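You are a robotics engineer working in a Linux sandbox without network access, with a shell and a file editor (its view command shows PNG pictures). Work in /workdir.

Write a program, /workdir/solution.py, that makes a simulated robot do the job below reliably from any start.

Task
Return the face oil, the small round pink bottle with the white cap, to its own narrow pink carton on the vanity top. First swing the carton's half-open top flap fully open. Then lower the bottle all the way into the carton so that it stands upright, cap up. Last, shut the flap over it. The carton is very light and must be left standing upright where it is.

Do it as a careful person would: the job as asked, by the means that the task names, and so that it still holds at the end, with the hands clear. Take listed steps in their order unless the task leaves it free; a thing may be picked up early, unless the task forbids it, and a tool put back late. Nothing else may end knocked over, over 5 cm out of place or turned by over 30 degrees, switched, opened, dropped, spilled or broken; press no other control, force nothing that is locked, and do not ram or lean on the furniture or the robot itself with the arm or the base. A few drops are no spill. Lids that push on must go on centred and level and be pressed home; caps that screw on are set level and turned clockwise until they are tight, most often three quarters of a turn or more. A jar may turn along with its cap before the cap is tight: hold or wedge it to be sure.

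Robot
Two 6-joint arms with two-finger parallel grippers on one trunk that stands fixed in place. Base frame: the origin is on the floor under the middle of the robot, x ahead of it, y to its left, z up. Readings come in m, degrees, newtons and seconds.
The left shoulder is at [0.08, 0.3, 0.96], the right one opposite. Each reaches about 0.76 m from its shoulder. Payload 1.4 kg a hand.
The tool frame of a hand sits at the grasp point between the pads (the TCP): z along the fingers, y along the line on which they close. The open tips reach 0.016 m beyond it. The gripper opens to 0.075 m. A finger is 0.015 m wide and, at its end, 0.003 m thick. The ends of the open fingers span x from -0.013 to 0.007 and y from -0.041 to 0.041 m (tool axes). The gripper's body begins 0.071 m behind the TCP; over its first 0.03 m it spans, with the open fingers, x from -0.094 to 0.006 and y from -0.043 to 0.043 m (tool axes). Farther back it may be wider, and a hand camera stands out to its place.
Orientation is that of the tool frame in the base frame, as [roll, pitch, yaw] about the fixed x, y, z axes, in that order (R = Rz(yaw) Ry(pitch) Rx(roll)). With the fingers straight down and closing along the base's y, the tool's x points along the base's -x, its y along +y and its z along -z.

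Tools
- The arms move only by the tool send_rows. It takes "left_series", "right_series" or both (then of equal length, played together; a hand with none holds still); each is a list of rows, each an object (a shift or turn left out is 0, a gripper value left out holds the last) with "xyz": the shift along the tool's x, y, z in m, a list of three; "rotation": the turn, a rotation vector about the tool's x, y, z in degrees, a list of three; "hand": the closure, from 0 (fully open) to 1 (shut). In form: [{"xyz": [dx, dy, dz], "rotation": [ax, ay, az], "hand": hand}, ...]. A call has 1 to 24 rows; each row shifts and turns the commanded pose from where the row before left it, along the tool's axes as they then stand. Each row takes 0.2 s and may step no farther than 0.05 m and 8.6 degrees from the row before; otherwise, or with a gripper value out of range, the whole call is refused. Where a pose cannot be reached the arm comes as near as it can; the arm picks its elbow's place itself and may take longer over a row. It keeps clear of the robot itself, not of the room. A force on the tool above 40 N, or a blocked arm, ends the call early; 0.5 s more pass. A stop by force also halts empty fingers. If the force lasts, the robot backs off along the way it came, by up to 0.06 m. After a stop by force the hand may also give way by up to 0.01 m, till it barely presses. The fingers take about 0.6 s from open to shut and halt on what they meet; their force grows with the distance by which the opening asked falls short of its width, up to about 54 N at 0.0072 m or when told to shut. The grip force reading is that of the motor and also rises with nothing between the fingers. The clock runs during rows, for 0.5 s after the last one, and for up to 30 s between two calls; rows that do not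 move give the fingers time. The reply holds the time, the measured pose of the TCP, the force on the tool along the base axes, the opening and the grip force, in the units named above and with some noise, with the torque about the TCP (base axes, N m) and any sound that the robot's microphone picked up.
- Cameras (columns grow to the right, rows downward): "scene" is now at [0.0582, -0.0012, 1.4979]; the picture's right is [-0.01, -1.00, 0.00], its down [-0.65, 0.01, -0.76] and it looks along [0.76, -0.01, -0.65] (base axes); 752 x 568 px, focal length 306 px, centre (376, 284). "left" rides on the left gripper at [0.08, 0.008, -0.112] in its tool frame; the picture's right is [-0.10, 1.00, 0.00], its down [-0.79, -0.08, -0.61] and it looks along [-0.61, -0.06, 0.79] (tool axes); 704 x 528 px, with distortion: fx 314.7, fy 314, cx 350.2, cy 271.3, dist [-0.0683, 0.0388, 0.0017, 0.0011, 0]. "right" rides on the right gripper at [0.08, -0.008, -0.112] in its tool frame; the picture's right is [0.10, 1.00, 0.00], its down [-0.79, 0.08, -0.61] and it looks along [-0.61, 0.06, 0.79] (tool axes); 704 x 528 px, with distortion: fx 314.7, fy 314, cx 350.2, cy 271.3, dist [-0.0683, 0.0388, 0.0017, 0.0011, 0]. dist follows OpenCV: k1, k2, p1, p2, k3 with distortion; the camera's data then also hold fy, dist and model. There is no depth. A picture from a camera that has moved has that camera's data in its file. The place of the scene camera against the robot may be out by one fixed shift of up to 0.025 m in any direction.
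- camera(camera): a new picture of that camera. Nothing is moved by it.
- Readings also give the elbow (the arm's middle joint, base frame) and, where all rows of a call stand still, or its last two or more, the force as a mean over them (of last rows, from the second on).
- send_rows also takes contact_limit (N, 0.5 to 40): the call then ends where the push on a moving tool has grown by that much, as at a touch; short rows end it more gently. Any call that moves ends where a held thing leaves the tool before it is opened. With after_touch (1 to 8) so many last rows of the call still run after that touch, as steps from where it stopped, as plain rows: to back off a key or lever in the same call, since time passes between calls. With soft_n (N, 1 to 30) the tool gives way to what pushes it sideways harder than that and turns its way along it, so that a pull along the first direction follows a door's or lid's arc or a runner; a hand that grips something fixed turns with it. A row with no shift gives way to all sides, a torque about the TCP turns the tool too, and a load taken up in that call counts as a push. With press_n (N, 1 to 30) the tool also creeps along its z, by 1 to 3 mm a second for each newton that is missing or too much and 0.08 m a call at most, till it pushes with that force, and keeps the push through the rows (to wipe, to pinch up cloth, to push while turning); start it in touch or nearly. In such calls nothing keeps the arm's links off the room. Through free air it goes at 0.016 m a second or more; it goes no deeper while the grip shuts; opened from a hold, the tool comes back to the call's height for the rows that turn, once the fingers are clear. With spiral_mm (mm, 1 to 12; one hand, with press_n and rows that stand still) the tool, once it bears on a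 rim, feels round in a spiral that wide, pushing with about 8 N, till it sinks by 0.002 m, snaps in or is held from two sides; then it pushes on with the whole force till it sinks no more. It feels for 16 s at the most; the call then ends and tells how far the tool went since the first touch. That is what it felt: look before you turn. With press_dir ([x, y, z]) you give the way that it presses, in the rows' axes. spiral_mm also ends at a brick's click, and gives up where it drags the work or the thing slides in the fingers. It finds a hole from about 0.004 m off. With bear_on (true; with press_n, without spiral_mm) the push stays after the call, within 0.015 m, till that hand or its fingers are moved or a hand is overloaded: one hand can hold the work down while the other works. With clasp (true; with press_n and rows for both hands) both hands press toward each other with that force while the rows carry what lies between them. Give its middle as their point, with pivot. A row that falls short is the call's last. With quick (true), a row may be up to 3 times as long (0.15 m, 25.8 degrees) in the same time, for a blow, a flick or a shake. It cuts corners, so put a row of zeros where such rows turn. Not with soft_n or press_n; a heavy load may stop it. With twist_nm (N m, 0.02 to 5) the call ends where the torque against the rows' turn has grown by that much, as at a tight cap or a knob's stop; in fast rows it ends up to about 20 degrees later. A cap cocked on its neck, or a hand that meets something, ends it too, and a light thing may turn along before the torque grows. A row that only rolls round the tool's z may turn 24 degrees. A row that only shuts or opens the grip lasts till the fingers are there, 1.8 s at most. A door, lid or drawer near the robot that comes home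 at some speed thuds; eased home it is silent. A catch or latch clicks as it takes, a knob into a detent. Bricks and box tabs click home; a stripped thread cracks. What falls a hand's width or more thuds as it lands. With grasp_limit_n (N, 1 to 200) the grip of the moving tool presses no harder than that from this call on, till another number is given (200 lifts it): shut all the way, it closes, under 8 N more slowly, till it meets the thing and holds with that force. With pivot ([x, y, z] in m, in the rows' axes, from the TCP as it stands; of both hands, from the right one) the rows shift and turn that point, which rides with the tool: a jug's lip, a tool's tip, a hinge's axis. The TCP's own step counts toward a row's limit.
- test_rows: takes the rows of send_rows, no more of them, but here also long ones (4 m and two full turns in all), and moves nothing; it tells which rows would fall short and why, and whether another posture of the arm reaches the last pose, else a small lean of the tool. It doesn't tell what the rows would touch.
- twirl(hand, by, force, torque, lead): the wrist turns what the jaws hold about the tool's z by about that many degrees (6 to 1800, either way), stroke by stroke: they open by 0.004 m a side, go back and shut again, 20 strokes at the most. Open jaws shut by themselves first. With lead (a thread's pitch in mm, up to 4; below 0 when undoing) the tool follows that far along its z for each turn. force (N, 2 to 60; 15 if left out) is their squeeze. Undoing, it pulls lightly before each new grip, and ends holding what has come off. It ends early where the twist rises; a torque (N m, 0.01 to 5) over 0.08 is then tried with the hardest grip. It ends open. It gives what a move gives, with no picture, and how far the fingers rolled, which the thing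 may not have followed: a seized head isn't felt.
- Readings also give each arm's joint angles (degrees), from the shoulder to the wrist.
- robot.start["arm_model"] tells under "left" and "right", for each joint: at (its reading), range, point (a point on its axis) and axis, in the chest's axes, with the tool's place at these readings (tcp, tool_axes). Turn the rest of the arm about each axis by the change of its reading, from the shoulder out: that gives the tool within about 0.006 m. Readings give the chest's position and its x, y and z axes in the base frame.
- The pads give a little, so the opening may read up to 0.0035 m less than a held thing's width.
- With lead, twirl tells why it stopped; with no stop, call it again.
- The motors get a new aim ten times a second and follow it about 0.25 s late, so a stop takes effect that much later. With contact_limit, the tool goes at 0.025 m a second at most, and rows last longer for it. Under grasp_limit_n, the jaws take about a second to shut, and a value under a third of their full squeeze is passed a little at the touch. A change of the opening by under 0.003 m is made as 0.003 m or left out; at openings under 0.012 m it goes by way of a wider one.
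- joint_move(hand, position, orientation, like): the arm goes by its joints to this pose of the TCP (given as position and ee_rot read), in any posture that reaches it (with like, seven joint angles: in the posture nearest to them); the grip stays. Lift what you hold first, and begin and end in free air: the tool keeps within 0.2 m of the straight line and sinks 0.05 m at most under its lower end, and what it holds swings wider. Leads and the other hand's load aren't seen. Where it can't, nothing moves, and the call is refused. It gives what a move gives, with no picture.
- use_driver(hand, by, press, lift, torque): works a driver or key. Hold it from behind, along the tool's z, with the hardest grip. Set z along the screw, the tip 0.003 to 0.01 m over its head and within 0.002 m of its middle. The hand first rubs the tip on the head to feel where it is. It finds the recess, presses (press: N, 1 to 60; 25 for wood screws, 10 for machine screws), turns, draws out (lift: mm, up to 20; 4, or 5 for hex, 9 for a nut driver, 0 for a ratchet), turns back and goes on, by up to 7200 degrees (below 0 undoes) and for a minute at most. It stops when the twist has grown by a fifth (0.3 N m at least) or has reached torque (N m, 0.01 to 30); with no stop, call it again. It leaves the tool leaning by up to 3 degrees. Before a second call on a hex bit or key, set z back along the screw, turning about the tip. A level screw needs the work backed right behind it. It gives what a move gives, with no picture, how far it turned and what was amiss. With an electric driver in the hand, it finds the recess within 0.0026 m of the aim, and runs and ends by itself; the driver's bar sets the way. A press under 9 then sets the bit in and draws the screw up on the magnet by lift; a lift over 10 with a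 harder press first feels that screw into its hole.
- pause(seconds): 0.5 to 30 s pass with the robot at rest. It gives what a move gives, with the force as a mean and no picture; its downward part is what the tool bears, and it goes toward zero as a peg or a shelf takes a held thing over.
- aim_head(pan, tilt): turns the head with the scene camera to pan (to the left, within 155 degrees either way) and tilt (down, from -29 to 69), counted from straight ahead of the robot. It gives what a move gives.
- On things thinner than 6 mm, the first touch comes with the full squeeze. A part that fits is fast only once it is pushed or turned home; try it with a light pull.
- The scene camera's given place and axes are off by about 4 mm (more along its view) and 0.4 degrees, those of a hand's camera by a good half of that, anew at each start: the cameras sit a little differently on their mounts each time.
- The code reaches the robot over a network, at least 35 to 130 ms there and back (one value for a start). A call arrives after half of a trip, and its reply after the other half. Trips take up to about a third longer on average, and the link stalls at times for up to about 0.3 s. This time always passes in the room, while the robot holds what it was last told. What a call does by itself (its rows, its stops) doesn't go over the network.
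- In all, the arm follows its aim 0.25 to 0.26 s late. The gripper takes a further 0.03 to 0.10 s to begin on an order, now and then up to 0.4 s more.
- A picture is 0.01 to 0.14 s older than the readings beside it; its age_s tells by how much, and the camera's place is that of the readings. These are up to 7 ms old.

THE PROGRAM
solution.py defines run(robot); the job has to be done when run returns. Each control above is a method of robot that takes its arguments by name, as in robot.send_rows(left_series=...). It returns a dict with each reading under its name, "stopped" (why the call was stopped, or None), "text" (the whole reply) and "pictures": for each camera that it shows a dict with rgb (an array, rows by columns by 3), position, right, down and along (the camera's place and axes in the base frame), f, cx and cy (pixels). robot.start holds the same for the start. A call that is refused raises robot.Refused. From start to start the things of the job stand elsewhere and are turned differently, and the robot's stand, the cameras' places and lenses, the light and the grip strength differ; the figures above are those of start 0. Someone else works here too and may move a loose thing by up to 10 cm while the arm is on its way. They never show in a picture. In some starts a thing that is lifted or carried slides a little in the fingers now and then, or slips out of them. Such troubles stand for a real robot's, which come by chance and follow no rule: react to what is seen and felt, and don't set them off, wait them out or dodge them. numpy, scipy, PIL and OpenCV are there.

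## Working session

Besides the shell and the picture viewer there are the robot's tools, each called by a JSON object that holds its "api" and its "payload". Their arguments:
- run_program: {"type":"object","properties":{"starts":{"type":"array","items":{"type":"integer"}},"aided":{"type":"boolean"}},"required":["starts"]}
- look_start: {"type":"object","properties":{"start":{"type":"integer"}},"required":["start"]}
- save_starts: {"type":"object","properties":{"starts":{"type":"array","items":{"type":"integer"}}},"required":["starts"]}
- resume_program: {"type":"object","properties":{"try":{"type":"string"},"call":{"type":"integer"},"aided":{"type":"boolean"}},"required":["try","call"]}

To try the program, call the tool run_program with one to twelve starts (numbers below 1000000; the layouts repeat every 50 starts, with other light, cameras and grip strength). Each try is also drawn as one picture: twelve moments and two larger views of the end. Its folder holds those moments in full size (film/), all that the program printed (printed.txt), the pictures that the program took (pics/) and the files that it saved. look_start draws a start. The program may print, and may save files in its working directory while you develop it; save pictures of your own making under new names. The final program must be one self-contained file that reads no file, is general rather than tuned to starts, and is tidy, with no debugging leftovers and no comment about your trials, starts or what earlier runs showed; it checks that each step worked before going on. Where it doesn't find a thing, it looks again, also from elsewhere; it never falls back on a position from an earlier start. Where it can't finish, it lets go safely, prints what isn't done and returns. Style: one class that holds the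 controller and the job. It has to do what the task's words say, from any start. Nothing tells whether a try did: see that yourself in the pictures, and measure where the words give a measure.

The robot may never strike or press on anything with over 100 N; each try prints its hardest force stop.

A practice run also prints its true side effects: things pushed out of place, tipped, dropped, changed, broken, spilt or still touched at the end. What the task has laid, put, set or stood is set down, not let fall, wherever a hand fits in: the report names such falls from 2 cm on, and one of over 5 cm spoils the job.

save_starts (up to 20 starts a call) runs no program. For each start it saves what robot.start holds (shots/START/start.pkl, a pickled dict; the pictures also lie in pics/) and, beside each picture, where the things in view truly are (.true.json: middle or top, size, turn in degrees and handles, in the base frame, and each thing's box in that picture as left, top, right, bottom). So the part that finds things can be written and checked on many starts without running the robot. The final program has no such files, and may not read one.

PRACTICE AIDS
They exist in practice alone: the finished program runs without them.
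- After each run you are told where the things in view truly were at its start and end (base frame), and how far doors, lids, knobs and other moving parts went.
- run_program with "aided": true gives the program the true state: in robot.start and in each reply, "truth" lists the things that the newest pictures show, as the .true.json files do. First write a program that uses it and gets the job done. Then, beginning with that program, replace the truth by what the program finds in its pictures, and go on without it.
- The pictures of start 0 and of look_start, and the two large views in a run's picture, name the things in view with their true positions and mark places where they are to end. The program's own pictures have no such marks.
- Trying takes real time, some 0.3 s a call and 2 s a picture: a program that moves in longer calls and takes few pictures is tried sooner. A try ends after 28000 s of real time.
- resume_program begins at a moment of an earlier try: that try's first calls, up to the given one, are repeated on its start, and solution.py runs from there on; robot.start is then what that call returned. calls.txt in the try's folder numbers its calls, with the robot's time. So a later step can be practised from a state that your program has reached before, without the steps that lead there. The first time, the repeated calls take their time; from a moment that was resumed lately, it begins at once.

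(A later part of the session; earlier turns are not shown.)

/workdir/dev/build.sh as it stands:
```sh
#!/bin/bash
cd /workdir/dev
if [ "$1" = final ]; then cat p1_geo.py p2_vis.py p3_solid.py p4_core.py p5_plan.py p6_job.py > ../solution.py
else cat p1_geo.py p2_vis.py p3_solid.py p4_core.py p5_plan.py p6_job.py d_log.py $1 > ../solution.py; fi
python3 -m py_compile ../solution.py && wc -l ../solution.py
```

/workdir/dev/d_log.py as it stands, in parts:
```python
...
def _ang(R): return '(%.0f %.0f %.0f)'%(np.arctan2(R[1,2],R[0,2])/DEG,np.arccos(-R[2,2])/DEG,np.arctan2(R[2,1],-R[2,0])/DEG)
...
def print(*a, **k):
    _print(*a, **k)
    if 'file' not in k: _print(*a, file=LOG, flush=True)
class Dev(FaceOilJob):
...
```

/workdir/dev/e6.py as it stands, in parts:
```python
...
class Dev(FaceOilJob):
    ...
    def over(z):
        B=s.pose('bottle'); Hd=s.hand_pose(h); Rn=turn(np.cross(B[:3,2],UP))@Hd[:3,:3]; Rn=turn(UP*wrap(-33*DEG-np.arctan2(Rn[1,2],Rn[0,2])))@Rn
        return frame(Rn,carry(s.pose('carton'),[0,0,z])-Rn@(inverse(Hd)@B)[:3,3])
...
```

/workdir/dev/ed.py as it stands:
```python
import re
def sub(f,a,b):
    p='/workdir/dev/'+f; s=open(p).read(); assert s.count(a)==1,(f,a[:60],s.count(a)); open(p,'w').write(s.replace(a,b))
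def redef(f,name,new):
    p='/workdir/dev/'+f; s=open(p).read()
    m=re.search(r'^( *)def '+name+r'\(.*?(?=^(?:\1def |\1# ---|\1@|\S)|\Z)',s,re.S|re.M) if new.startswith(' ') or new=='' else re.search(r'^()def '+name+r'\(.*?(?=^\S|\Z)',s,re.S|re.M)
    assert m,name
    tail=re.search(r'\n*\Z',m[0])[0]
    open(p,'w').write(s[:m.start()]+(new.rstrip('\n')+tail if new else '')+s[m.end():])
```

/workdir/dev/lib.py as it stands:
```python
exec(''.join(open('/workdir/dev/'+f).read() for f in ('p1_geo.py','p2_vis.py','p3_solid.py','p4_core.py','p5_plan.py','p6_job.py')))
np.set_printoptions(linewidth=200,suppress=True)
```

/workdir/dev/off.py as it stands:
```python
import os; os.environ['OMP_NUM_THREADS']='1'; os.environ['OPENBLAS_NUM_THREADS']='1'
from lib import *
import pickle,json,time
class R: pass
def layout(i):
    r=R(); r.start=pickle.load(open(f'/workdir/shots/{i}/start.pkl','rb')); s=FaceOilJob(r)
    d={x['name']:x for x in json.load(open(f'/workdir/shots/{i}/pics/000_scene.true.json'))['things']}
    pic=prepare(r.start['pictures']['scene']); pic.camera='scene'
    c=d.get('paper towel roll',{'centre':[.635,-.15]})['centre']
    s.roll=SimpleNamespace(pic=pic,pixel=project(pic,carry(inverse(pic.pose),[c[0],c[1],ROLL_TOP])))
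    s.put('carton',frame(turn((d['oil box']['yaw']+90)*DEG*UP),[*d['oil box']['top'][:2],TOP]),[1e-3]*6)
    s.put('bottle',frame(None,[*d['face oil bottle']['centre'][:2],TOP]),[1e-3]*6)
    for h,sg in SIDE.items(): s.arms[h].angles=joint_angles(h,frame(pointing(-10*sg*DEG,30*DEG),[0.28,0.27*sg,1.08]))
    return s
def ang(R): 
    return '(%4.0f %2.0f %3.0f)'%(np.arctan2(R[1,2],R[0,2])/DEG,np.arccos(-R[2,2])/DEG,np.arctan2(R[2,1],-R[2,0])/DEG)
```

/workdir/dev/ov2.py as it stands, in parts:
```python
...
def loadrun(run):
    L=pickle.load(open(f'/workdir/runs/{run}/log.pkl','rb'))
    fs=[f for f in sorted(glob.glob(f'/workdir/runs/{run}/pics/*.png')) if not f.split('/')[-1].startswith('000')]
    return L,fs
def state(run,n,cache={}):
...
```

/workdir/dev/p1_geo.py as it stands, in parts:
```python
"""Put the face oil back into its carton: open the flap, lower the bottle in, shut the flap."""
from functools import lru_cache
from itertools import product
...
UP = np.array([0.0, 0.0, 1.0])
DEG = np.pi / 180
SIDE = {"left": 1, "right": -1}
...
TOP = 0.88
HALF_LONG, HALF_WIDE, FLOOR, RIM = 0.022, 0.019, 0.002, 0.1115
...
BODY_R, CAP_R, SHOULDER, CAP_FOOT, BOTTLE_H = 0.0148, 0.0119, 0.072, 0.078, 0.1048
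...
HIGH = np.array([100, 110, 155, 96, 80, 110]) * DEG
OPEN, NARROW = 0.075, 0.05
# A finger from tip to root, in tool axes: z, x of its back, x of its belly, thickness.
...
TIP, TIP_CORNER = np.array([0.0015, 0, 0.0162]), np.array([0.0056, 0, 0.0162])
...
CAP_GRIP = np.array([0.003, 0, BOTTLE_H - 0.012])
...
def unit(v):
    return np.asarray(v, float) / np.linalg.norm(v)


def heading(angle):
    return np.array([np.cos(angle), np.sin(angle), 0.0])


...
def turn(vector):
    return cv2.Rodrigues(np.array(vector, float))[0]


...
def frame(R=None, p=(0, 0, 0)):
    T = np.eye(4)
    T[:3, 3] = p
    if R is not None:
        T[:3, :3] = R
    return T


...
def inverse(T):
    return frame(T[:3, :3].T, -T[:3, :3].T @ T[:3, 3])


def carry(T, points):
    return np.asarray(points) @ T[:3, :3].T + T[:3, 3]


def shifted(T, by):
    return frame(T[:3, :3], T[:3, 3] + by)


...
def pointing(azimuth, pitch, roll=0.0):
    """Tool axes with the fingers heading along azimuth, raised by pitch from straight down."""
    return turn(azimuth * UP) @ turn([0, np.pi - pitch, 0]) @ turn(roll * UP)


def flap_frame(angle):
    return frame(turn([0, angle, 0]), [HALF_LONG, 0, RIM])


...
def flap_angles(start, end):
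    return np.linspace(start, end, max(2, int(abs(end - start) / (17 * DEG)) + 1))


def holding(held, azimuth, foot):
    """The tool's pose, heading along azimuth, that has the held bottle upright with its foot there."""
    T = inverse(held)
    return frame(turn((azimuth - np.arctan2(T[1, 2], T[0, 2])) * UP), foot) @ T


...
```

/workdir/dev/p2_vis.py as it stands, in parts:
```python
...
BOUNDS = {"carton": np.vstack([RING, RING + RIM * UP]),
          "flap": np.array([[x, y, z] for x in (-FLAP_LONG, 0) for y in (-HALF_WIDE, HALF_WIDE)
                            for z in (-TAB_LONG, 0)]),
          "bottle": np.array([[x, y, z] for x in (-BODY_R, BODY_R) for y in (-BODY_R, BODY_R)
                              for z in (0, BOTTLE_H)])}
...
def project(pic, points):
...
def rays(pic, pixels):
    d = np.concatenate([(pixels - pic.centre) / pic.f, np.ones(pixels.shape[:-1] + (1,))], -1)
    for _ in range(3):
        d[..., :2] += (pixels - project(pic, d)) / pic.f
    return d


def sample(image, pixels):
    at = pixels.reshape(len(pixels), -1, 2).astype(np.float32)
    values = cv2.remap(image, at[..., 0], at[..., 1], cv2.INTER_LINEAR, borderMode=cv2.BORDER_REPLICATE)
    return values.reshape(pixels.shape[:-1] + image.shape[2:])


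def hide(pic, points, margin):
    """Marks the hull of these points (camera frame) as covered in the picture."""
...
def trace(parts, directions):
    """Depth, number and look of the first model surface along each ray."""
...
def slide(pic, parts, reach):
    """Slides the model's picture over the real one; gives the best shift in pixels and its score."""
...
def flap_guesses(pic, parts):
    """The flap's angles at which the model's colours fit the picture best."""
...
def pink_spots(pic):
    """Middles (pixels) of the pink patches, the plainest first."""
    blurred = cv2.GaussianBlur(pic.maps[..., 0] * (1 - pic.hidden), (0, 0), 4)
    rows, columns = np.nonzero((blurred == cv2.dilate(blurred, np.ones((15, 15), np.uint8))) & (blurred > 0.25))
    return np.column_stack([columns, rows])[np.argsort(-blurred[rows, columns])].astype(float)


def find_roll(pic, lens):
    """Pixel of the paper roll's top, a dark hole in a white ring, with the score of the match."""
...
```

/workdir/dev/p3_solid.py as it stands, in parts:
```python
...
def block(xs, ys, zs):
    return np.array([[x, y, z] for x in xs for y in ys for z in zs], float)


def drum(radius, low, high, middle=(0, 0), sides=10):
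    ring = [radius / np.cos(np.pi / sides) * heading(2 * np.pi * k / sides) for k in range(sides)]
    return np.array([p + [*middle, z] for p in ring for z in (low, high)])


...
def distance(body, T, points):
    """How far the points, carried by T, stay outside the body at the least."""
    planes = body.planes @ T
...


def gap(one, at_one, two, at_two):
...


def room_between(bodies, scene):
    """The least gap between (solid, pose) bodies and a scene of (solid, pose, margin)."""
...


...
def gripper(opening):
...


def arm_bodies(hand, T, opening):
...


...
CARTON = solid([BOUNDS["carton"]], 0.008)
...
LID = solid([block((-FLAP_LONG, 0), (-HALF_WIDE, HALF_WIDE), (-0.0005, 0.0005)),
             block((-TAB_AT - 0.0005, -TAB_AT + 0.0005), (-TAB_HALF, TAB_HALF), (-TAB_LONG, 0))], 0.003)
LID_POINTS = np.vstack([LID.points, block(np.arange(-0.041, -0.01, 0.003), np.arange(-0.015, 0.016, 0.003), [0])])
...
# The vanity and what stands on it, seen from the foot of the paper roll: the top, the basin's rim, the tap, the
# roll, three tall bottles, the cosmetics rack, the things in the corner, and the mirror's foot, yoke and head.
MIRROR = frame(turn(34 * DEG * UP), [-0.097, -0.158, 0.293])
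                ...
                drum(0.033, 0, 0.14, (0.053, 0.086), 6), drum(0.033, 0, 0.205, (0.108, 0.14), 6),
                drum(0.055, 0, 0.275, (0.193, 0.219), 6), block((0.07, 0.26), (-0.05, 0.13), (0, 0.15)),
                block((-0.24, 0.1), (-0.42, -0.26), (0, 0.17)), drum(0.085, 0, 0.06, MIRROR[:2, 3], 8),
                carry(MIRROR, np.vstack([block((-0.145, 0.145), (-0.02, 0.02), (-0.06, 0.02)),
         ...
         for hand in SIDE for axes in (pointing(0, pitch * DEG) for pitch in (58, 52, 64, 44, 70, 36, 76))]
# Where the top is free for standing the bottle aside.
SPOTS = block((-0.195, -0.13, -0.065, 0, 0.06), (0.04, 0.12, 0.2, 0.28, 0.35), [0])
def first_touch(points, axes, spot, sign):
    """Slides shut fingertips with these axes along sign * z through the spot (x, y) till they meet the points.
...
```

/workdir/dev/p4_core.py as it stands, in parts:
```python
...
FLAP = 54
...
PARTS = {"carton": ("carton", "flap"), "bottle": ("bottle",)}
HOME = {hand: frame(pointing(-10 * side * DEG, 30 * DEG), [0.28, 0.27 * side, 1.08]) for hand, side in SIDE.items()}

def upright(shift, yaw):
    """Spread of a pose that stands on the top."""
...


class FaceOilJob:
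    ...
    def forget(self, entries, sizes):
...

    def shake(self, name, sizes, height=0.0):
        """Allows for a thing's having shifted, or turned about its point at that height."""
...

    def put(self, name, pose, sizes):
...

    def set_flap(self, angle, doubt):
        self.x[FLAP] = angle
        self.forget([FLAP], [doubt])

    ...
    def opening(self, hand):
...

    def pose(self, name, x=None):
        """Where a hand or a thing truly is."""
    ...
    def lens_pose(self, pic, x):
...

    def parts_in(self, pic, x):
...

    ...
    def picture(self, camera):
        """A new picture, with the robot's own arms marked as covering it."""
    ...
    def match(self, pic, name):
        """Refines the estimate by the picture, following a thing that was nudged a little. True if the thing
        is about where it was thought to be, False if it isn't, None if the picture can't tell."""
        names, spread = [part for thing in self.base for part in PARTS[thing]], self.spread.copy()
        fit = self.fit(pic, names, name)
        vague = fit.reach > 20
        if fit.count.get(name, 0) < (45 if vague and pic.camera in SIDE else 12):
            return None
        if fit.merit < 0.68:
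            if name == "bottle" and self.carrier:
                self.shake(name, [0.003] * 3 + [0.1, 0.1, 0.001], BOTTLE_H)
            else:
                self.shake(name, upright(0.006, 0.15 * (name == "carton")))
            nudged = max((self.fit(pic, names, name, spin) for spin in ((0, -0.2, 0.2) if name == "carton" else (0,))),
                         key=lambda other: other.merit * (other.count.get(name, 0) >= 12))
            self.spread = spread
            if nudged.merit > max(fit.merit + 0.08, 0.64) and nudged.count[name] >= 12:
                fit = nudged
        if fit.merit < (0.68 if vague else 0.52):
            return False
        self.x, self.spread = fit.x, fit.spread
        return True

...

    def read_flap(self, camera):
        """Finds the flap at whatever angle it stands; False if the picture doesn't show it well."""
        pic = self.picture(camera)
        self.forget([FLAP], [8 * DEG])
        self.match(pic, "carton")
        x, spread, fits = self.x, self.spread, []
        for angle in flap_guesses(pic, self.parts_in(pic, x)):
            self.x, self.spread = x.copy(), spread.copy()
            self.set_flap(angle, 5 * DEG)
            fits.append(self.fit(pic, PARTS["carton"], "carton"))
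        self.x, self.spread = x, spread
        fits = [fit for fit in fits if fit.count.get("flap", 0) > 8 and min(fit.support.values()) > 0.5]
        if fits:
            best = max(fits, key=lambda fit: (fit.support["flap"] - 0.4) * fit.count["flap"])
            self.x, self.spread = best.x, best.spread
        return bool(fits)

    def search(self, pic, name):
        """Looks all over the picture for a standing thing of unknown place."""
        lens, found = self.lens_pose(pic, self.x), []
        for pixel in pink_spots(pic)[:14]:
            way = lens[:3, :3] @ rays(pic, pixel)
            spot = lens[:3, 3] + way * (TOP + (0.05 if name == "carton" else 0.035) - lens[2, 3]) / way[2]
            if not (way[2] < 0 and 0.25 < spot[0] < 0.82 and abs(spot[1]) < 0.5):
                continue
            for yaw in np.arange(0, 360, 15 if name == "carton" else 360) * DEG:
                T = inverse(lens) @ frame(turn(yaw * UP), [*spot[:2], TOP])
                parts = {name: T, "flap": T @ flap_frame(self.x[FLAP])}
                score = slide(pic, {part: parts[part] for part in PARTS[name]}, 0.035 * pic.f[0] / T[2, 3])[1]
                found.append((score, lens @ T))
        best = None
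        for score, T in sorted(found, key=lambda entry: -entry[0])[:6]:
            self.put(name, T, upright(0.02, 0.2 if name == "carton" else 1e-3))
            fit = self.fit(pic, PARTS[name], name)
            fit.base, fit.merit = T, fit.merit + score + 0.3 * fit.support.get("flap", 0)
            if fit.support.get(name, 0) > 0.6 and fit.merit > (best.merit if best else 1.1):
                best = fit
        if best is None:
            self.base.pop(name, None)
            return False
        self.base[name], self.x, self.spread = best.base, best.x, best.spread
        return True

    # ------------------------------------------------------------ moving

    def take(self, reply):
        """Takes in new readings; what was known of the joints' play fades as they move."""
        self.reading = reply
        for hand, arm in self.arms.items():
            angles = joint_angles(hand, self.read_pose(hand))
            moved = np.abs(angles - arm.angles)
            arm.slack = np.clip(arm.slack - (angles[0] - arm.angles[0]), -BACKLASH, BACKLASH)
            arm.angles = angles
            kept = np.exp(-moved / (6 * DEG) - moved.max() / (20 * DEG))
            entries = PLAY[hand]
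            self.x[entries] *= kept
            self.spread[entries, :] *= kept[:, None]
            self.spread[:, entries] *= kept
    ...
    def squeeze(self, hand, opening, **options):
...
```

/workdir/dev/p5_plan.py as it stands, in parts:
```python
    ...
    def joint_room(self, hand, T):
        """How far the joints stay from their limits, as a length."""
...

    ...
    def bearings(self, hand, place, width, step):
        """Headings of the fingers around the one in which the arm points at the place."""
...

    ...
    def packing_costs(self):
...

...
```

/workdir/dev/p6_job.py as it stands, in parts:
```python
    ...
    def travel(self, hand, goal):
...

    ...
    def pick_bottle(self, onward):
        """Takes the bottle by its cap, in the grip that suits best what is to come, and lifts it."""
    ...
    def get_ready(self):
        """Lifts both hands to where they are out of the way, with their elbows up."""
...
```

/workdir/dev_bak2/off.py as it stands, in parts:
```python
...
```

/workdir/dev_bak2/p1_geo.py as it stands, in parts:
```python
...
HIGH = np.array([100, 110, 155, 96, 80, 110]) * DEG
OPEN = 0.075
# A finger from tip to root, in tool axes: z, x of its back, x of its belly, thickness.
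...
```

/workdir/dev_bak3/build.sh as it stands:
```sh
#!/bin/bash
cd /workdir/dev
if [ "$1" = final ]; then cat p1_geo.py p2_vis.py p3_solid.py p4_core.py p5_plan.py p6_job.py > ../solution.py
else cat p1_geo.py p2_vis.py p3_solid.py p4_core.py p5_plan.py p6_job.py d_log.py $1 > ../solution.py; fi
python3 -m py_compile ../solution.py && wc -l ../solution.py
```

View /workdir/m.png

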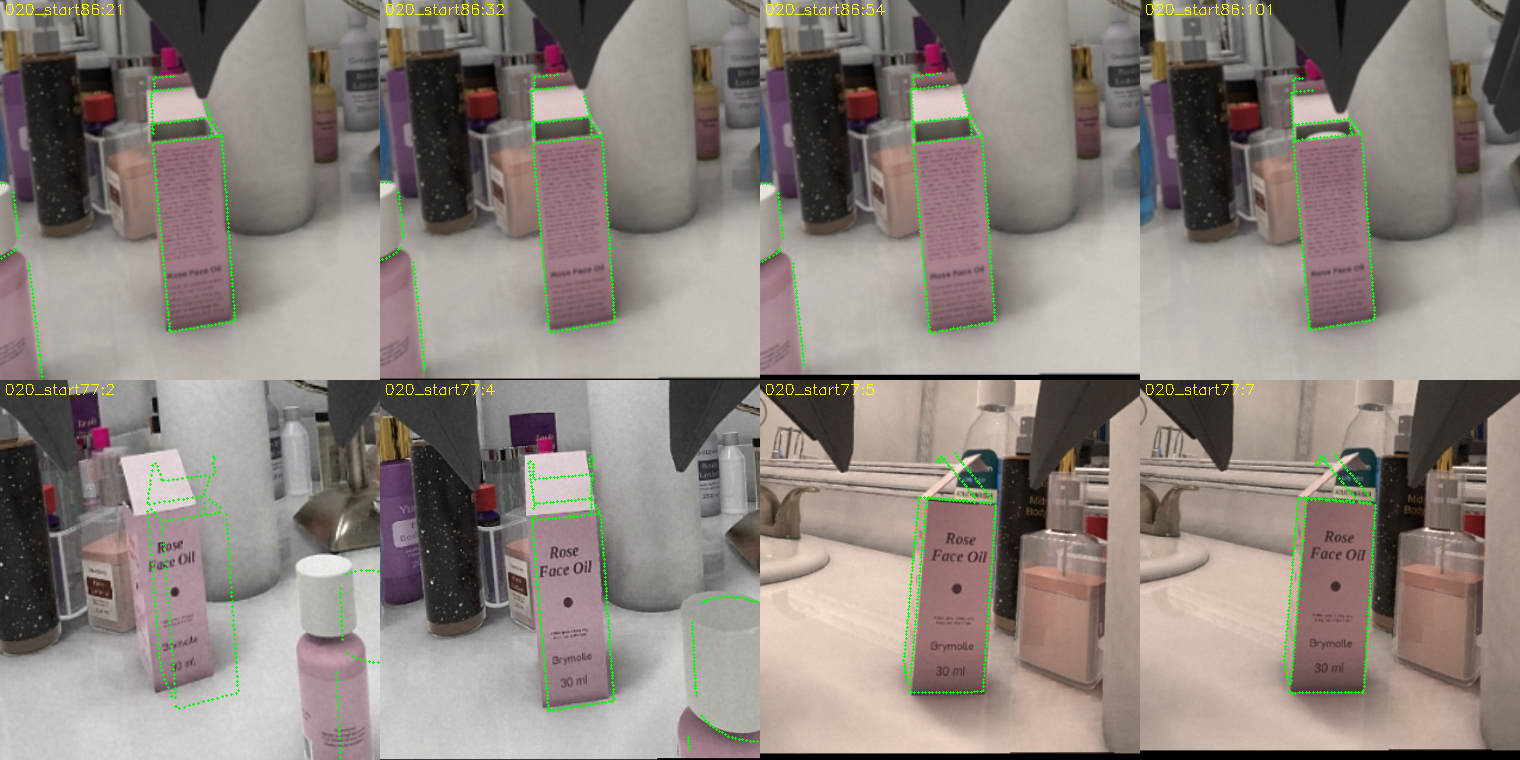

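```bash
cd /workdir/dev; cat > t17.py <<'E'
from ov2 import *
import collections
s,pic,e=state('020_start86',89)
L,fs=loadrun('020_start86'); s0,pic0,e0=state('020_start86',1)
px,sc=find_roll(pic0,s0.lens_pose(pic0,s0.x)); s.roll=SimpleNamespace(pic=pic0,pixel=px); s.setbacks=0
print(s.scene()[0][1][:3,3], e['truth']['paper towel roll']['centre'], s.pose('carton')[:3,3], e['truth']['oil box'])
scene=s.scene(); carton=s.pose('carton')
for a,b in ((160,138),(160,120),(138,0),(120,0)):
  angles=flap_angles(a*DEG,b*DEG); sign=-1; res=[]
  for hand in SIDE:
    for azimuth,pitch,roll in product(s.bearings(hand,carton[:3,3],72,6),(45,58,65,71,78,84,91,97,104),(0,-20,20,-40,40,-60,60,-80,80,-95,95)):
        R=pointing(azimuth,pitch*DEG,roll*DEG)
        if s.joint_room(hand,frame(R,carry(carton,[0,0,RIM+.015])-R@TIP))<-.002: continue
        axes=carton[:3,:3].T@R; across=float(np.clip(-0.014*unit(axes[:2,2])[1],-.011,.011))
        for anchor in [(-0.027,across),(-0.034,across),(-0.021,1.25*across),(-.038,across*.5),(-.027,across*1.3)]:
            least=np.ones(6)
            for F in map(flap_frame,angles):
                T,point,stray=first_touch(LID_POINTS,F[:3,:3].T@axes,anchor,sign); T=F@shifted(T,-sign*.004*UP)
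                lever=-point[0]-.0115
                least=np.minimum(least,[.008-stray,lever,gap(gripper(0),T,LID,F),gap(gripper(0),T,CARTON,np.eye(4))-.002,s.joint_room(hand,carton@T),room_between(arm_bodies(hand,carton@T,0),scene) if least.min()>-.003 else 1])
                if least.min()<-.004: break
            res.append((least.min(),hand,round(azimuth/DEG),pitch,roll,np.round(anchor,3),(least*1e3).round(1)))
  res.sort(key=lambda r:-r[0]); print(a,b)
  for r in res[:6]: print('  ',*r[1:])
E
time python3 t17.py
```

```text
[ 0.62822568 -0.20190156  0.88      ] [0.635, -0.2, 1.021] [ 0.58247972 -0.08559957  0.88004882] {'name': 'oil box', 'top': [0.585, -0.082, 0.882], 'size': [0.036, 0.042], 'yaw': -122.0}
160 138
   right 34 97 -95 [-0.027 -0.014] [2.1 3.2 2.3 3.1 1.7 1.9]
   right 34 91 -95 [-0.027 -0.014] [1.4 3.2 2.2 3.8 9.4 1.2]
   left -96 91 80 [-0.027  0.014] [1.  3.2 1.7 2.  4.3 1.7]
   left -96 97 80 [-0.027  0.014] [1.5 3.2 2.  1.5 0.6 2.3]
   left -66 84 -95 [-0.027  0.01 ] [1.3 0.2 1.2 3.5 5.6 1.9]
   left -66 91 -95 [-0.027  0.01 ] [2.8 0.2 1.7 2.8 8.5 3.2]
160 120
   right 34 97 -95 [-0.027 -0.014] [0.4 3.2 2.3 3.1 1.7 2.1]
   left -66 84 -95 [-0.027  0.01 ] [1.5 0.2 1.2 3.5 4.9 2. ]
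   left -66 91 -95 [-0.027  0.01 ] [1.7 0.2 2.1 2.8 8.4 3.3]
   left -66 97 -95 [-0.027  0.01 ] [2.4 0.2 1.7 2.4 5.4 4.8]
   left -72 91 -40 [-0.027  0.012] [0.6 0.2 1.9 1.9 2.7 2.7]
   right 34 91 -95 [-0.027 -0.014] [0.1 3.2 1.8 3.8 9.4 1.3]
138 0
   left -72 91 -95 [-0.021  0.011] [2.6 3.2 1.7 1.6 1.6 9.6]
   left -66 84 -95 [-0.027  0.01 ] [1.3 9.  1.7 2.4 4.8 1.8]
   left -66 84 -95 [-0.021  0.01 ] [1.2 3.2 1.7 1.7 6.8 4.3]
   left -66 91 -95 [-0.027  0.008] [1.1 3.2 1.1 2.3 7.2 1. ]
   left -66 97 -80 [-0.027  0.01 ] [0.9 3.2 1.3 2.1 8.2 2.9]
   right 22 91 0 [-0.021 -0.014] [ 0.9  6.1  1.7  2.4 16.6  1.7]
120 0
   left -72 91 -95 [-0.021  0.011] [ 2.5  6.1  1.7  1.6  1.9 10.5]
   right 22 91 0 [-0.021 -0.014] [ 1.5  6.1  1.8  2.4 16.6  3.4]
   right 22 91 0 [-0.027 -0.014] [ 1.6 12.   1.7  2.4 16.4  1.5]
   left -66 84 -95 [-0.021  0.01 ] [1.5 6.1 1.4 1.7 6.8 4.4]
   left -66 91 -95 [-0.021  0.01 ] [1.2 3.2 1.1 1.3 9.4 6. ]
   left -66 84 -95 [-0.027  0.01 ] [ 1.1 12.   1.4  2.4  4.9  2. ]
real	0m48.901s
user	0m48.799s
sys	0m0.060s
```

```bash
cd /workdir/dev; cp -r ../dev ../dev_bak4; cat > x.py <<'E'
def run(robot):
    s = Dev(robot)
    try:
        s.get_ready()
        s.pick_bottle(s.packing_costs())
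        h = s.carrier
        def rep(w):
            s.take(s.robot.pause(seconds=1.0)); s.picture('scene'); b = s.T['face oil bottle']
            T = s.pose(h); print(w, 'open', s.opening(h), 'F', s.reading[h + '_gripper_force'], 'tilt', b['tilt'], 'centre-tip', ((np.array(b['centre']) - carry(T, TIP)) * 1e3).round(0), 'tool', _ang(T))
        az = s.bearings(h, [0.45, 0.1 * SIDE[h]], 0, 1)[0]
        R = pointing(az, 2 * DEG); goal = frame(R, np.array([0.44, 0.14 * SIDE[h], TOP + 0.103]) - R @ TIP)
        s.travel(h, goal); rep('firm')
        for f in (8, 5, 3, 2, 1.5, 1):
            s.squeeze(h, 0, grasp_limit_n=f); rep('limit %s' % f)
        rep('wait'); rep('wait')
        s.squeeze(h, 0, grasp_limit_n=20); rep('firm')
    except Exception: traceback.print_exc()
E
./build.sh x.py
```

```text
1659 ../solution.py
```

{"api": "run_program", "payload": {"starts": [0,3,5], "aided": true}}

```text
start 0: the program ran to its end; ended at 96 s after 64 calls; force stops 0; side effects: face oil/cap is still touched; picture: runs/024_start0/film.png
truly, at the start (base frame, m): face oil box flap middle [0.521, -0.036, 1.009], turned to 45.0 degrees (shut 0.0, open 160.0); face oil bottle middle [0.581, 0.128, 0.922], turned 168.0 degrees; oil box top [0.517, -0.036, 0.882], turned -85.0 degrees; mirror cord middle [0.441, -0.467, 0.887]; mirror light knob middle [0.509, -0.365, 0.918], turned to 0.0 degrees (shut 0.0, open 90.0); makeup mirror middle [0.538, -0.408, 1.03], turned -146.0 degrees; right vanity drawer middle [0.572, -0.383, 0.752], slid to 0.0 (shut 0.0, open 0.36); tissue box middle [0.466, -0.58, 0.936], turned -90.0 degrees; face oil cap middle [0.581, 0.128, 0.971], turned 168.0 degrees; face oil box middle [0.517, -0.036, 0.936],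 turned -85.0 degrees; mirror plug middle [0.592, -0.501, 0.888], turned -108.0 degrees; paper towel roll middle [0.635, -0.25, 1.021], turned 110.0 degrees; rose mist bottle middle [0.664, -0.392, 0.933], turned -125.0 degrees; cat toy pack middle [0.556, -0.588, 0.964], turned -98.0 degrees; rose mist cap middle [0.664, -0.392, 0.992], turned -125.0 degrees; makeup mirror head middle [0.538, -0.408, 1.173], turned to 37.0 degrees (shut -20.0, open 200.0)
truly, at the end (base frame, m): face oil box flap middle [0.521, -0.036, 1.009], turned to 45.0 degrees (shut 0.0, open 160.0); face oil bottle middle [0.464, 0.137, 0.925], turned 146.0 degrees; oil box top [0.517, -0.036, 0.882], turned -85.0 degrees; face oil cap middle [0.497, 0.12, 0.957], turned 146.0 degrees; face oil box middle [0.517, -0.036, 0.936], turned -85.0 degrees; mirror light knob middle [0.509, -0.365, 0.918], turned to 0.0 degrees (shut 0.0, open 90.0); makeup mirror head middle [0.538, -0.408, 1.173], turned to 37.0 degrees (shut -20.0, open 200.0); mirror cord middle [0.441, -0.467, 0.887]; black body mist bottle middle [0.743, -0.11, 0.968], turned -102.0 degrees; makeup mirror middle [0.538, -0.408, 1.03], turned -146.0 degrees; pink lotion cap middle [0.688, -0.164, 0.998], turned -96.0 degrees; pink lotion spray button middle [0.688, -0.164, 1.006], slid to -0.0 (shut 0.0, open 0.005); pink lotion bottle middle [0.688, -0.164, 0.937], turned -96.0 degrees; black body mist spray button middle [0.743, -0.11, 1.068], slid to -0.0 (shut 0.0, open 0.005); black body mist cap middle [0.743, -0.11, 1.062], turned -102.0 degrees; mouthwash bottle middle [0.828, -0.031, 1.009], turned -104.0 degrees
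truly, parts that move: face oil box flap turns from 0 (shut) to 160 (open) degrees: 45 at the start, 45 to 45 on the way, 45 at the end; mirror light knob turns from 0 (shut) to 90 (open) degrees: 0 at the start, 0 to 0 on the way, 0 at the end; right vanity drawer slides from 0 (shut) to 360 (open) mm: 0 at the start, 0 to 0 on the way, 0 at the end; makeup mirror head turns from -20 (shut) to 200 (open) degrees: 37 at the start, 37 to 37 on the way, 37 at the end; pink lotion spray button slides from 0 (shut) to 5 (open) mm: -0 at the start, -0 to -0 on the way, -0 at the end; black body mist spray button slides from 0 (shut) to 5 (open) mm: -0 at the start, -0 to -0 on the way, -0 at the end; night light switch slides from 0 (shut) to 10 (open) mm: 0 at the start, 0 to 0 on the way, 0 at the end; cold tap lever turns from 0 (shut) to 75 (open) degrees: 0 at the start, 0 to 0 on the way, 0 at the end
firm open 0.0231 F 15.9 tilt 50 centre-tip [-41.  25. -27.] tool (-25 14 3)
limit 8 open 0.0234 F 6.8 tilt 49 centre-tip [-41.  25. -26.] tool (-25 14 2)
limit 5 open 0.0234 F 6.9 tilt 49 centre-tip [-41.  25. -26.] tool (-25 14 2)
limit 3 open 0.0234 F 6.9 tilt 49 centre-tip [-42.  25. -26.] tool (-25 14 2)
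limit 2 open 0.0234 F 6.1 tilt 49 centre-tip [-42.  25. -27.] tool (-25 14 3)
limit 1.5 open 0.0234 F 5.8 tilt 49 centre-tip [-42.  25. -27.] tool (-25 14 3)
limit 1 open 0.0234 F 5.2 tilt 49 centre-tip [-42.  25. -25.] tool (-25 15 2)
wait open 0.0234 F 5.3 tilt 49 centre-tip [-41.  24. -27.] tool (-25 14 3)
wait open 0.0234 F 5.6 tilt 49 centre-tip [-41.  24. -24.] tool (-25 14 2)
firm open 0.0231 F 18.7 tilt 49 centre-tip [-41.  25. -27.] tool (-25 14 2)

start 3: the program ran to its end; ended at 94 s after 63 calls; force stops 0; side effects: face oil/cap is still touched; picture: runs/024_start3/film.png
truly, at the start (base frame, m): face oil box flap middle [0.507, -0.018, 1.009], turned to 45.0 degrees (shut 0.0, open 160.0); face oil bottle middle [0.542, 0.114, 0.922], turned -177.0 degrees; oil box top [0.51, -0.015, 0.882], turned 133.0 degrees; mirror cord middle [0.391, -0.417, 0.887]; makeup mirror middle [0.488, -0.358, 1.03], turned -146.0 degrees; right vanity drawer middle [0.522, -0.333, 0.752], slid to 0.0 (shut 0.0, open 0.36); tissue box middle [0.416, -0.53, 0.936], turned -90.0 degrees; face oil cap middle [0.542, 0.114, 0.971], turned -177.0 degrees; mirror plug middle [0.542, -0.451, 0.888], turned -108.0 degrees; face oil box middle [0.51, -0.015, 0.936], turned 133.0 degrees; paper towel roll middle [0.585, -0.2, 1.021], turned 110.0 degrees; rose mist bottle middle [0.614, -0.342, 0.933], turned -125.0 degrees; rose mist cap middle [0.614, -0.342, 0.992], turned -125.0 degrees; cat toy pack middle [0.506, -0.538, 0.964], turned -98.0 degrees; catnip tube middle [0.55, -0.503, 0.938], turned -120.0 degrees; makeup mirror head middle [0.488, -0.358, 1.173], turned to 37.0 degrees (shut -20.0, open 200.0)
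truly, at the end (base frame, m): face oil box flap middle [0.507, -0.018, 1.009], turned to 45.0 degrees (shut 0.0, open 160.0); face oil bottle middle [0.459, 0.14, 0.923], turned 173.0 degrees; oil box top [0.51, -0.015, 0.882], turned 133.0 degrees; face oil cap middle [0.492, 0.123, 0.955], turned 173.0 degrees; face oil box middle [0.51, -0.015, 0.936], turned 133.0 degrees; makeup mirror head middle [0.488, -0.358, 1.173], turned to 37.0 degrees (shut -20.0, open 200.0); mirror light knob middle [0.459, -0.315, 0.918], turned to 0.0 degrees (shut 0.0, open 90.0); black body mist bottle middle [0.693, -0.06, 0.968], turned -102.0 degrees; mirror cord middle [0.391, -0.417, 0.887]; pink lotion cap middle [0.638, -0.114, 0.998], turned -96.0 degrees; pink lotion spray button middle [0.638, -0.114, 1.006], slid to -0.0 (shut 0.0, open 0.005); pink lotion bottle middle [0.638, -0.114, 0.937], turned -96.0 degrees; black body mist spray button middle [0.693, -0.06, 1.068], slid to -0.0 (shut 0.0, open 0.005); black body mist cap middle [0.693, -0.06, 1.062], turned -102.0 degrees; makeup mirror middle [0.488, -0.358, 1.03], turned -146.0 degrees; mouthwash bottle middle [0.778, 0.019, 1.009], turned -104.0 degrees
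truly, parts that move: face oil box flap turns from 0 (shut) to 160 (open) degrees: 45 at the start, 45 to 45 on the way, 45 at the end; right vanity drawer slides from 0 (shut) to 360 (open) mm: 0 at the start, 0 to 0 on the way, 0 at the end; makeup mirror head turns from -20 (shut) to 200 (open) degrees: 37 at the start, 37 to 37 on the way, 37 at the end; eye wash box flap turns from 0 (shut) to 160 (open) degrees: -0 at the start, -0 to -0 on the way, -0 at the end; mirror light knob turns from 0 (shut) to 90 (open) degrees: 0 at the start, 0 to 0 on the way, 0 at the end; pink lotion spray button slides from 0 (shut) to 5 (open) mm: -0 at the start, -0 to -0 on the way, -0 at the end; black body mist spray button slides from 0 (shut) to 5 (open) mm: -0 at the start, -0 to -0 on the way, -0 at the end
firm open 0.0232 F 15.9 tilt 50 centre-tip [-45.  27. -30.] tool (-25 14 3)
limit 8 open 0.0232 F 10.8 tilt 50 centre-tip [-44.  27. -29.] tool (-25 14 2)
limit 5 open 0.0232 F 6.7 tilt 49 centre-tip [-43.  27. -30.] tool (-25 14 2)
limit 3 open 0.0232 F 6.2 tilt 49 centre-tip [-43.  26. -29.] tool (-25 14 2)
limit 2 open 0.0232 F 6.0 tilt 49 centre-tip [-43.  27. -30.] tool (-25 14 2)
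limit 1.5 open 0.0232 F 5.4 tilt 49 centre-tip [-44.  27. -30.] tool (-25 14 2)
limit 1 open 0.0232 F 5.2 tilt 49 centre-tip [-44.  27. -30.] tool (-25 15 2)
wait open 0.0232 F 5.6 tilt 49 centre-tip [-43.  26. -30.] tool (-25 15 2)
wait open 0.0232 F 6.1 tilt 49 centre-tip [-43.  26. -30.] tool (-24 14 3)
firm open 0.0229 F 19.9 tilt 49 centre-tip [-43.  26. -30.] tool (-25 14 2)

start 5: the program ran to its end; ended at 95 s after 63 calls; force stops 0; side effects: face oil/cap is still touched; picture: runs/024_start5/film.png
truly, at the start (base frame, m): face oil box flap middle [0.584, -0.018, 1.009], turned to 45.0 degrees (shut 0.0, open 160.0); face oil bottle middle [0.506, -0.014, 0.922], turned -100.0 degrees; oil box top [0.583, -0.014, 0.882], turned -158.0 degrees; mirror cord middle [0.491, -0.467, 0.887]; makeup mirror middle [0.588, -0.408, 1.03], turned -146.0 degrees; right vanity drawer middle [0.622, -0.383, 0.752], slid to 0.0 (shut 0.0, open 0.36); tissue box middle [0.516, -0.58, 0.936], turned -90.0 degrees; mirror plug middle [0.642, -0.501, 0.888], turned -108.0 degrees; face oil cap middle [0.506, -0.014, 0.971], turned -100.0 degrees; paper towel roll middle [0.685, -0.25, 1.021], turned 110.0 degrees; rose mist bottle middle [0.714, -0.392, 0.933], turned -125.0 degrees; face oil box middle [0.583, -0.014, 0.936], turned -158.0 degrees; rose mist cap middle [0.714, -0.392, 0.992], turned -125.0 degrees; cat toy pack middle [0.606, -0.588, 0.964], turned -98.0 degrees; catnip tube middle [0.65, -0.553, 0.938], turned -120.0 degrees; makeup mirror head middle [0.588, -0.408, 1.173], turned to 37.0 degrees (shut -20.0, open 200.0)
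truly, at the end (base frame, m): face oil box flap middle [0.584, -0.018, 1.009], turned to 45.0 degrees (shut 0.0, open 160.0); face oil bottle middle [0.46, 0.14, 0.925], turned -115.0 degrees; oil box top [0.583, -0.014, 0.882], turned -158.0 degrees; face oil cap middle [0.496, 0.121, 0.953], turned -115.0 degrees; face oil box middle [0.583, -0.014, 0.936], turned -158.0 degrees; mirror light knob middle [0.559, -0.365, 0.918], turned to 0.0 degrees (shut 0.0, open 90.0); mirror cord middle [0.491, -0.467, 0.887]; makeup mirror head middle [0.588, -0.408, 1.173], turned to 37.0 degrees (shut -20.0, open 200.0); pink lotion cap middle [0.738, -0.164, 0.998], turned -96.0 degrees; pink lotion spray button middle [0.738, -0.164, 1.006], slid to -0.0 (shut 0.0, open 0.005); black body mist bottle middle [0.793, -0.11, 0.968], turned -102.0 degrees; pink lotion bottle middle [0.738, -0.164, 0.937], turned -96.0 degrees; makeup mirror middle [0.588, -0.408, 1.03], turned -146.0 degrees; black body mist spray button middle [0.793, -0.11, 1.068], slid to -0.0 (shut 0.0, open 0.005); black body mist cap middle [0.793, -0.11, 1.062], turned -102.0 degrees; mouthwash bottle middle [0.878, -0.031, 1.009], turned -104.0 degrees
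truly, parts that move: face oil box flap turns from 0 (shut) to 160 (open) degrees: 45 at the start, 45 to 45 on the way, 45 at the end; right vanity drawer slides from 0 (shut) to 360 (open) mm: 0 at the start, 0 to 0 on the way, 0 at the end; makeup mirror head turns from -20 (shut) to 200 (open) degrees: 37 at the start, 37 to 37 on the way, 37 at the end; eye wash box flap turns from 0 (shut) to 160 (open) degrees: -0 at the start, -0 to -0 on the way, -0 at the end; night light switch slides from 0 (shut) to 10 (open) mm: 0 at the start, 0 to 0 on the way, 0 at the end; mirror light knob turns from 0 (shut) to 90 (open) degrees: 0 at the start, 0 to 0 on the way, 0 at the end; pink lotion spray button slides from 0 (shut) to 5 (open) mm: -0 at the start, -0 to -0 on the way, -0 at the end; black body mist spray button slides from 0 (shut) to 5 (open) mm: -0 at the start, -0 to -0 on the way, -0 at the end
firm open 0.0232 F 16.5 tilt 57 centre-tip [-36.  23. -26.] tool (-23 13 4)
limit 8 open 0.0234 F 7.4 tilt 57 centre-tip [-36.  23. -26.] tool (-24 13 3)
limit 5 open 0.0234 F 7.6 tilt 57 centre-tip [-36.  24. -27.] tool (-24 13 3)
limit 3 open 0.0234 F 7.1 tilt 57 centre-tip [-36.  24. -27.] tool (-24 13 3)
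limit 2 open 0.0234 F 6.1 tilt 57 centre-tip [-36.  24. -27.] tool (-24 13 3)
limit 1.5 open 0.0234 F 6.2 tilt 56 centre-tip [-36.  23. -27.] tool (-24 13 3)
limit 1 open 0.0234 F 6.3 tilt 56 centre-tip [-37.  22. -28.] tool (-24 12 3)
wait open 0.0234 F 5.6 tilt 56 centre-tip [-35.  23. -26.] tool (-24 12 2)
wait open 0.0234 F 5.9 tilt 56 centre-tip [-35.  23. -25.] tool (-25 12 2)
firm open 0.0232 F 15.8 tilt 56 centre-tip [-36.  23. -28.] tool (-25 12 2)
```

```bash
cd /workdir/dev; cat > e10.py <<'E'
from ed import *
# ---- geometry
sub('p1_geo.py','from functools import lru_cache','from copy import copy\nfrom functools import lru_cache')
redef('p1_geo.py','holding','''def holding(held, azimuth, rest):
    """The tool's pose that has the held bottle in that pose, with the fingers at this azimuth about its axis."""
    T = inverse(held)
    return rest @ frame(turn((azimuth - np.arctan2(T[1, 2], T[0, 2])) * UP)) @ T


def lying(yaw):
    """The bottle on its side, with its body over the origin, its cap toward yaw and its x axis down."""
    return frame(turn(yaw * UP) @ turn([0, np.pi / 2, 0]), BODY_R * UP - CAP_FOOT / 2 * heading(yaw))


def stands(T):
    return T[2, 2] > 0.7


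def settled(T):
    """The pose in which a thing that is let go at T comes to rest on the top."""
    if stands(T):
        return frame(turn(np.arctan2(T[1, 0], T[0, 0]) * UP), [*T[:2, 3], TOP])
    return frame(lying(np.arctan2(T[1, 2], T[0, 2]))[:3, :3], [*T[:2, 3], TOP + BODY_R])
''')
sub('p1_geo.py','OPEN, NARROW = 0.075, 0.05','OPEN = 0.075')
# ---- vision
redef('p2_vis.py','pink_spots','''def pink_spots(pic, size):
    """Middles (pixels) of the pink patches of about that size, the plainest first."""
    blurred = cv2.GaussianBlur(pic.maps[..., 0] * (1 - pic.hidden), (0, 0), size)
    rows, columns = np.nonzero((blurred == cv2.dilate(blurred, np.ones((4 * size - 1,) * 2, np.uint8))) & (blurred > 0.25))
    return np.column_stack([columns, rows])[np.argsort(-blurred[rows, columns])].astype(float)
''')
# ---- solids
sub('p3_solid.py','''# roll, three tall bottles, the cosmetics rack, the things in the corner, and the mirror's foot, yoke and head.''',
 '''# roll, four bottles, the cosmetics rack, the things in the corner, and the mirror's foot, yoke and head.''')
sub('p3_solid.py','''drum(0.055, 0, 0.275, (0.193, 0.219), 6), block((0.07, 0.26), (-0.05, 0.13), (0, 0.15)),
                block((-0.24, 0.1), (-0.42, -0.26), (0, 0.17)), drum(0.085, 0, 0.06, MIRROR[:2, 3], 8),''',
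'''drum(0.055, 0, 0.275, (0.193, 0.219), 6), drum(0.03, 0, 0.13, (0.029, -0.142), 6),
                block((0.07, 0.26), (-0.05, 0.13), (0, 0.15)), block((-0.24, 0.1), (-0.42, -0.26), (0, 0.17)),
                drum(0.085, 0, 0.06, MIRROR[:2, 3], 8),''')
sub('p3_solid.py','''# Where the top is free''','''# Further grips, which serve only for turning a lying bottle round.
ODD_GRIPS = [(hand, inverse(frame(axes, CAP_GRIP - axes @ TIP))) for hand in SIDE for roll in (0, np.pi)
             for axes in (pointing(0, pitch * DEG, roll) for pitch in (90, 106, 122, 138) + (42, 58, 74) * bool(roll))]
# Where the top is free''')
# ---- core
redef('p4_core.py','upright','''def resting(name, T, shift, yaw):
    """Spread of the pose T of a thing that stands or lies on the top; the bottle has no turn about its axis."""
    up = np.abs(T[2, :3]) > 0.7
    return np.concatenate([np.where(up, 2e-4, shift), np.where(up & [True, True, name == "carton"], yaw, 1e-3)])
''')
sub('p4_core.py','''HOME = {''','''RESTS = {"carton": [frame(turn(yaw * DEG * UP)) for yaw in range(0, 360, 15)],
         "bottle": [frame()] + [lying(yaw * DEG) for yaw in range(0, 360, 15)]}
HOME = {''')
sub('p4_core.py','''    def set_flap(self, angle, doubt):''','''    def put_down(self, name, pose, shift, yaw):
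        self.put(name, settled(pose), resting(name, settled(pose), shift, yaw))

    def nudge(self, name, shift, yaw):
        """Allows for a thing's having shifted and turned on the top."""
        self.shake(name, resting(name, self.pose(name), shift, yaw), 0 if name == "carton" else CAP_FOOT / 2)

    def guess(self):
        """A copy of the estimate on which a guess can be tried out."""
        other = copy(self)
        other.x, other.spread, other.base = self.x.copy(), self.spread.copy(), dict(self.base)
        return other

    def adopt(self, guess):
        self.x, self.spread, self.base = guess.x, guess.spread, guess.base

    def set_flap(self, angle, doubt):''')
sub('p4_core.py','''self.shake(name, upright(0.006, 0.15 * (name == "carton")))''','''self.nudge(name, 0.006, 0.15)''')
redef('p4_core.py','read_flap','''    def read_flap(self, cameras, sides=1):
        """Finds the flap at whatever angle it stands, on any of so many sides of the carton, from what the
        cameras show together; False if they don't show it well."""
        pics, expected, guesses = [self.picture(camera) for camera in cameras], self.x[FLAP], []
        self.forget([FLAP], [8 * DEG])
        for pic in pics:
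            self.match(pic, "carton")
        for side in range(sides):
            turned = self.guess()
            if side:
                turned.put_down("carton", self.pose("carton") @ frame(turn(side * np.pi / 2 * UP)), 0.004, 0.08)
            for angle in {expected}.union(*(flap_guesses(pic, turned.parts_in(pic, turned.x)) for pic in pics)):
                guess = turned.guess()
                guess.set_flap(angle, 5 * DEG)
                guess.evidence = {"carton": 4 * (side == 0), "flap": 0}
                for pic in pics:
                    fit = guess.fit(pic, PARTS["carton"], "carton")
                    guess.x, guess.spread = fit.x, fit.spread
                    for part, support in fit.support.items():
                        guess.evidence[part] += (support - 0.45) * fit.count[part]
                guesses.append(guess)
        best = max(guesses, key=lambda guess: guess.evidence["flap"] + guess.evidence["carton"] / 2)
        if best.evidence["flap"] < 4 or best.evidence["carton"] < 20:
            return False
        self.adopt(best)
        return True
''')
redef('p4_core.py','search','''    def search(self, pic, name):
        """Looks all over the picture for a thing of unknown place, in any way that it may rest."""
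        self.base.pop(name, None)
        lens, (vanity, at_vanity, _) = self.lens_pose(pic, self.x), self.scene()[0]
        if "carton" in self.base:
            pic = SimpleNamespace(**{**vars(pic), "hidden": pic.hidden.copy()})
            for part in PARTS["carton"]:
                hide(pic, carry(inverse(lens) @ self.pose(part), BOUNDS[part]), 1)
        found, middle = [], (0.05 if name == "carton" else CAP_FOOT / 2) * UP
        for pixel, rest in product(pink_spots(pic, 4 if pic.camera == "scene" else 9)[:24], RESTS[name]):
            way, core = lens[:3, :3] @ rays(pic, pixel), carry(rest, middle)
            spot = lens[:3, 3] + way * (TOP + core[2] - lens[2, 3]) / way[2]
            free = distance(vanity, inverse(at_vanity), spot[None]) > 0
            if way[2] < 0 and free and 0.25 < spot[0] < 0.82 and abs(spot[1]) < 0.5:
                T = inverse(lens) @ shifted(rest, spot - core)
                parts = {name: T, "flap": T @ flap_frame(self.x[FLAP])}
                score = slide(pic, {part: parts[part] for part in PARTS[name]}, 0.035 * pic.f[0] / T[2, 3])[1]
                found.append((score + 0.1 * stands(rest), lens @ T))
        best, least = None, 1.1
        for score, T in sorted(found, key=lambda entry: -entry[0])[:10]:
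            guess = self.guess()
            guess.put_down(name, T, 0.02, 0.2)
            fit = guess.fit(pic, PARTS[name], name)
            guess.x, guess.spread, merit = fit.x, fit.spread, fit.merit + score + 0.3 * fit.support.get("flap", 0)
            if fit.support.get(name, 0) > 0.6 and fit.count[name] >= 12 and merit > least:
                best, least = guess, merit
        if best:
            self.adopt(best)
        return bool(best)

    def find(self, camera, name):
        """Looks for a thing where it was last seen standing, and else all over."""
        pic = self.picture(camera)
        return name in self.base and stands(self.pose(name)) and self.match(pic, name) or self.search(pic, name)

    def cap_in_carton(self):
        """Whether the white cap shows in the carton's dark mouth; None if no camera can tell."""
        for camera in ("scene", *SIDE):
            pic = self.picture(camera)
            if self.match(pic, "carton"):
                parts = self.parts_in(pic, self.x)
                spots = carry(parts["carton"], drum(0.003, FLOOR + BOTTLE_H, FLOOR + BOTTLE_H))
                pixels = project(pic, spots)
                if (trace(parts, spots / spots[:, 2:])[0] > spots[:, 2]).all() and not sample(pic.hidden, pixels).any():
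                    return bool(np.median(sample(pic.maps, pixels)[:, 1]) > -0.55)
        return None
''')
E
python3 e10.py; grep -n "upright(\|NARROW\|holding(\|standing(\|plan_pick(" p*.py
```

```text
p1_geo.py:158:def holding(held, azimuth, rest):
p5_plan.py:223:                return holding(held, azimuth, carry(carton, z * UP))
p5_plan.py:232:    def standing(self, hand, held, foot):
p5_plan.py:236:            T = holding(held, azimuth, foot)
p5_plan.py:237:            room = min(self.room(hand, shifted(T, rise * UP), NARROW, scene) for rise in (0, 0.04))
p5_plan.py:239:                way, on_way = self.way_in(hand, T, NARROW, scene, (30, 50, 70))
p5_plan.py:244:    def plan_pick(self, foot, onward):
p5_plan.py:249:                plan = self.standing(hand, held, foot)
p5_plan.py:273:        picking = [self.standing(*grip, self.pose("bottle")[:3, 3]).cost for grip in GRIPS]
p5_plan.py:275:            cost = 2 * crowding + self.plan_pick(spot, packing).cost
p5_plan.py:277:                onward = [self.standing(*grip, spot).cost + abs(np.arccos(-grip[1][2, 2]) - 0.9) if first < np.inf
p6_job.py:76:        self.put("carton", frame(turn(np.arctan2(T[1, 0], T[0, 0]) * UP), [*T[:2, 3], TOP]), upright(0.004, 0.06))
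p6_job.py:95:        self.shake("carton", upright(0.001, 0.03))
p6_job.py:115:        plan = self.plan_pick(self.pose("bottle")[:3, 3], onward)
p6_job.py:120:        self.squeeze(hand, NARROW)
p6_job.py:135:        plans = [(cost, self.standing(hand, self.held(), spot), spot) for cost, spot in spots]
p6_job.py:142:            self.go(hand, holding(self.held(), plan.azimuth, spot + height * UP), 0.002, free=height > 0)
p6_job.py:146:        self.put("bottle", frame(None, [*foot, TOP]), upright(0.002, 1e-3))
p6_job.py:147:        self.squeeze(hand, NARROW)
p6_job.py:181:            return holding(self.held(), plan.azimuth, carry(self.pose("carton"), z * UP))
p6_job.py:213:        self.shake("carton", upright(0.002, 0.05))
p6_job.py:269:            if self.plan_pick(self.pose("bottle")[:3, 3], packing).cost > min(packing) + 2.5:
```

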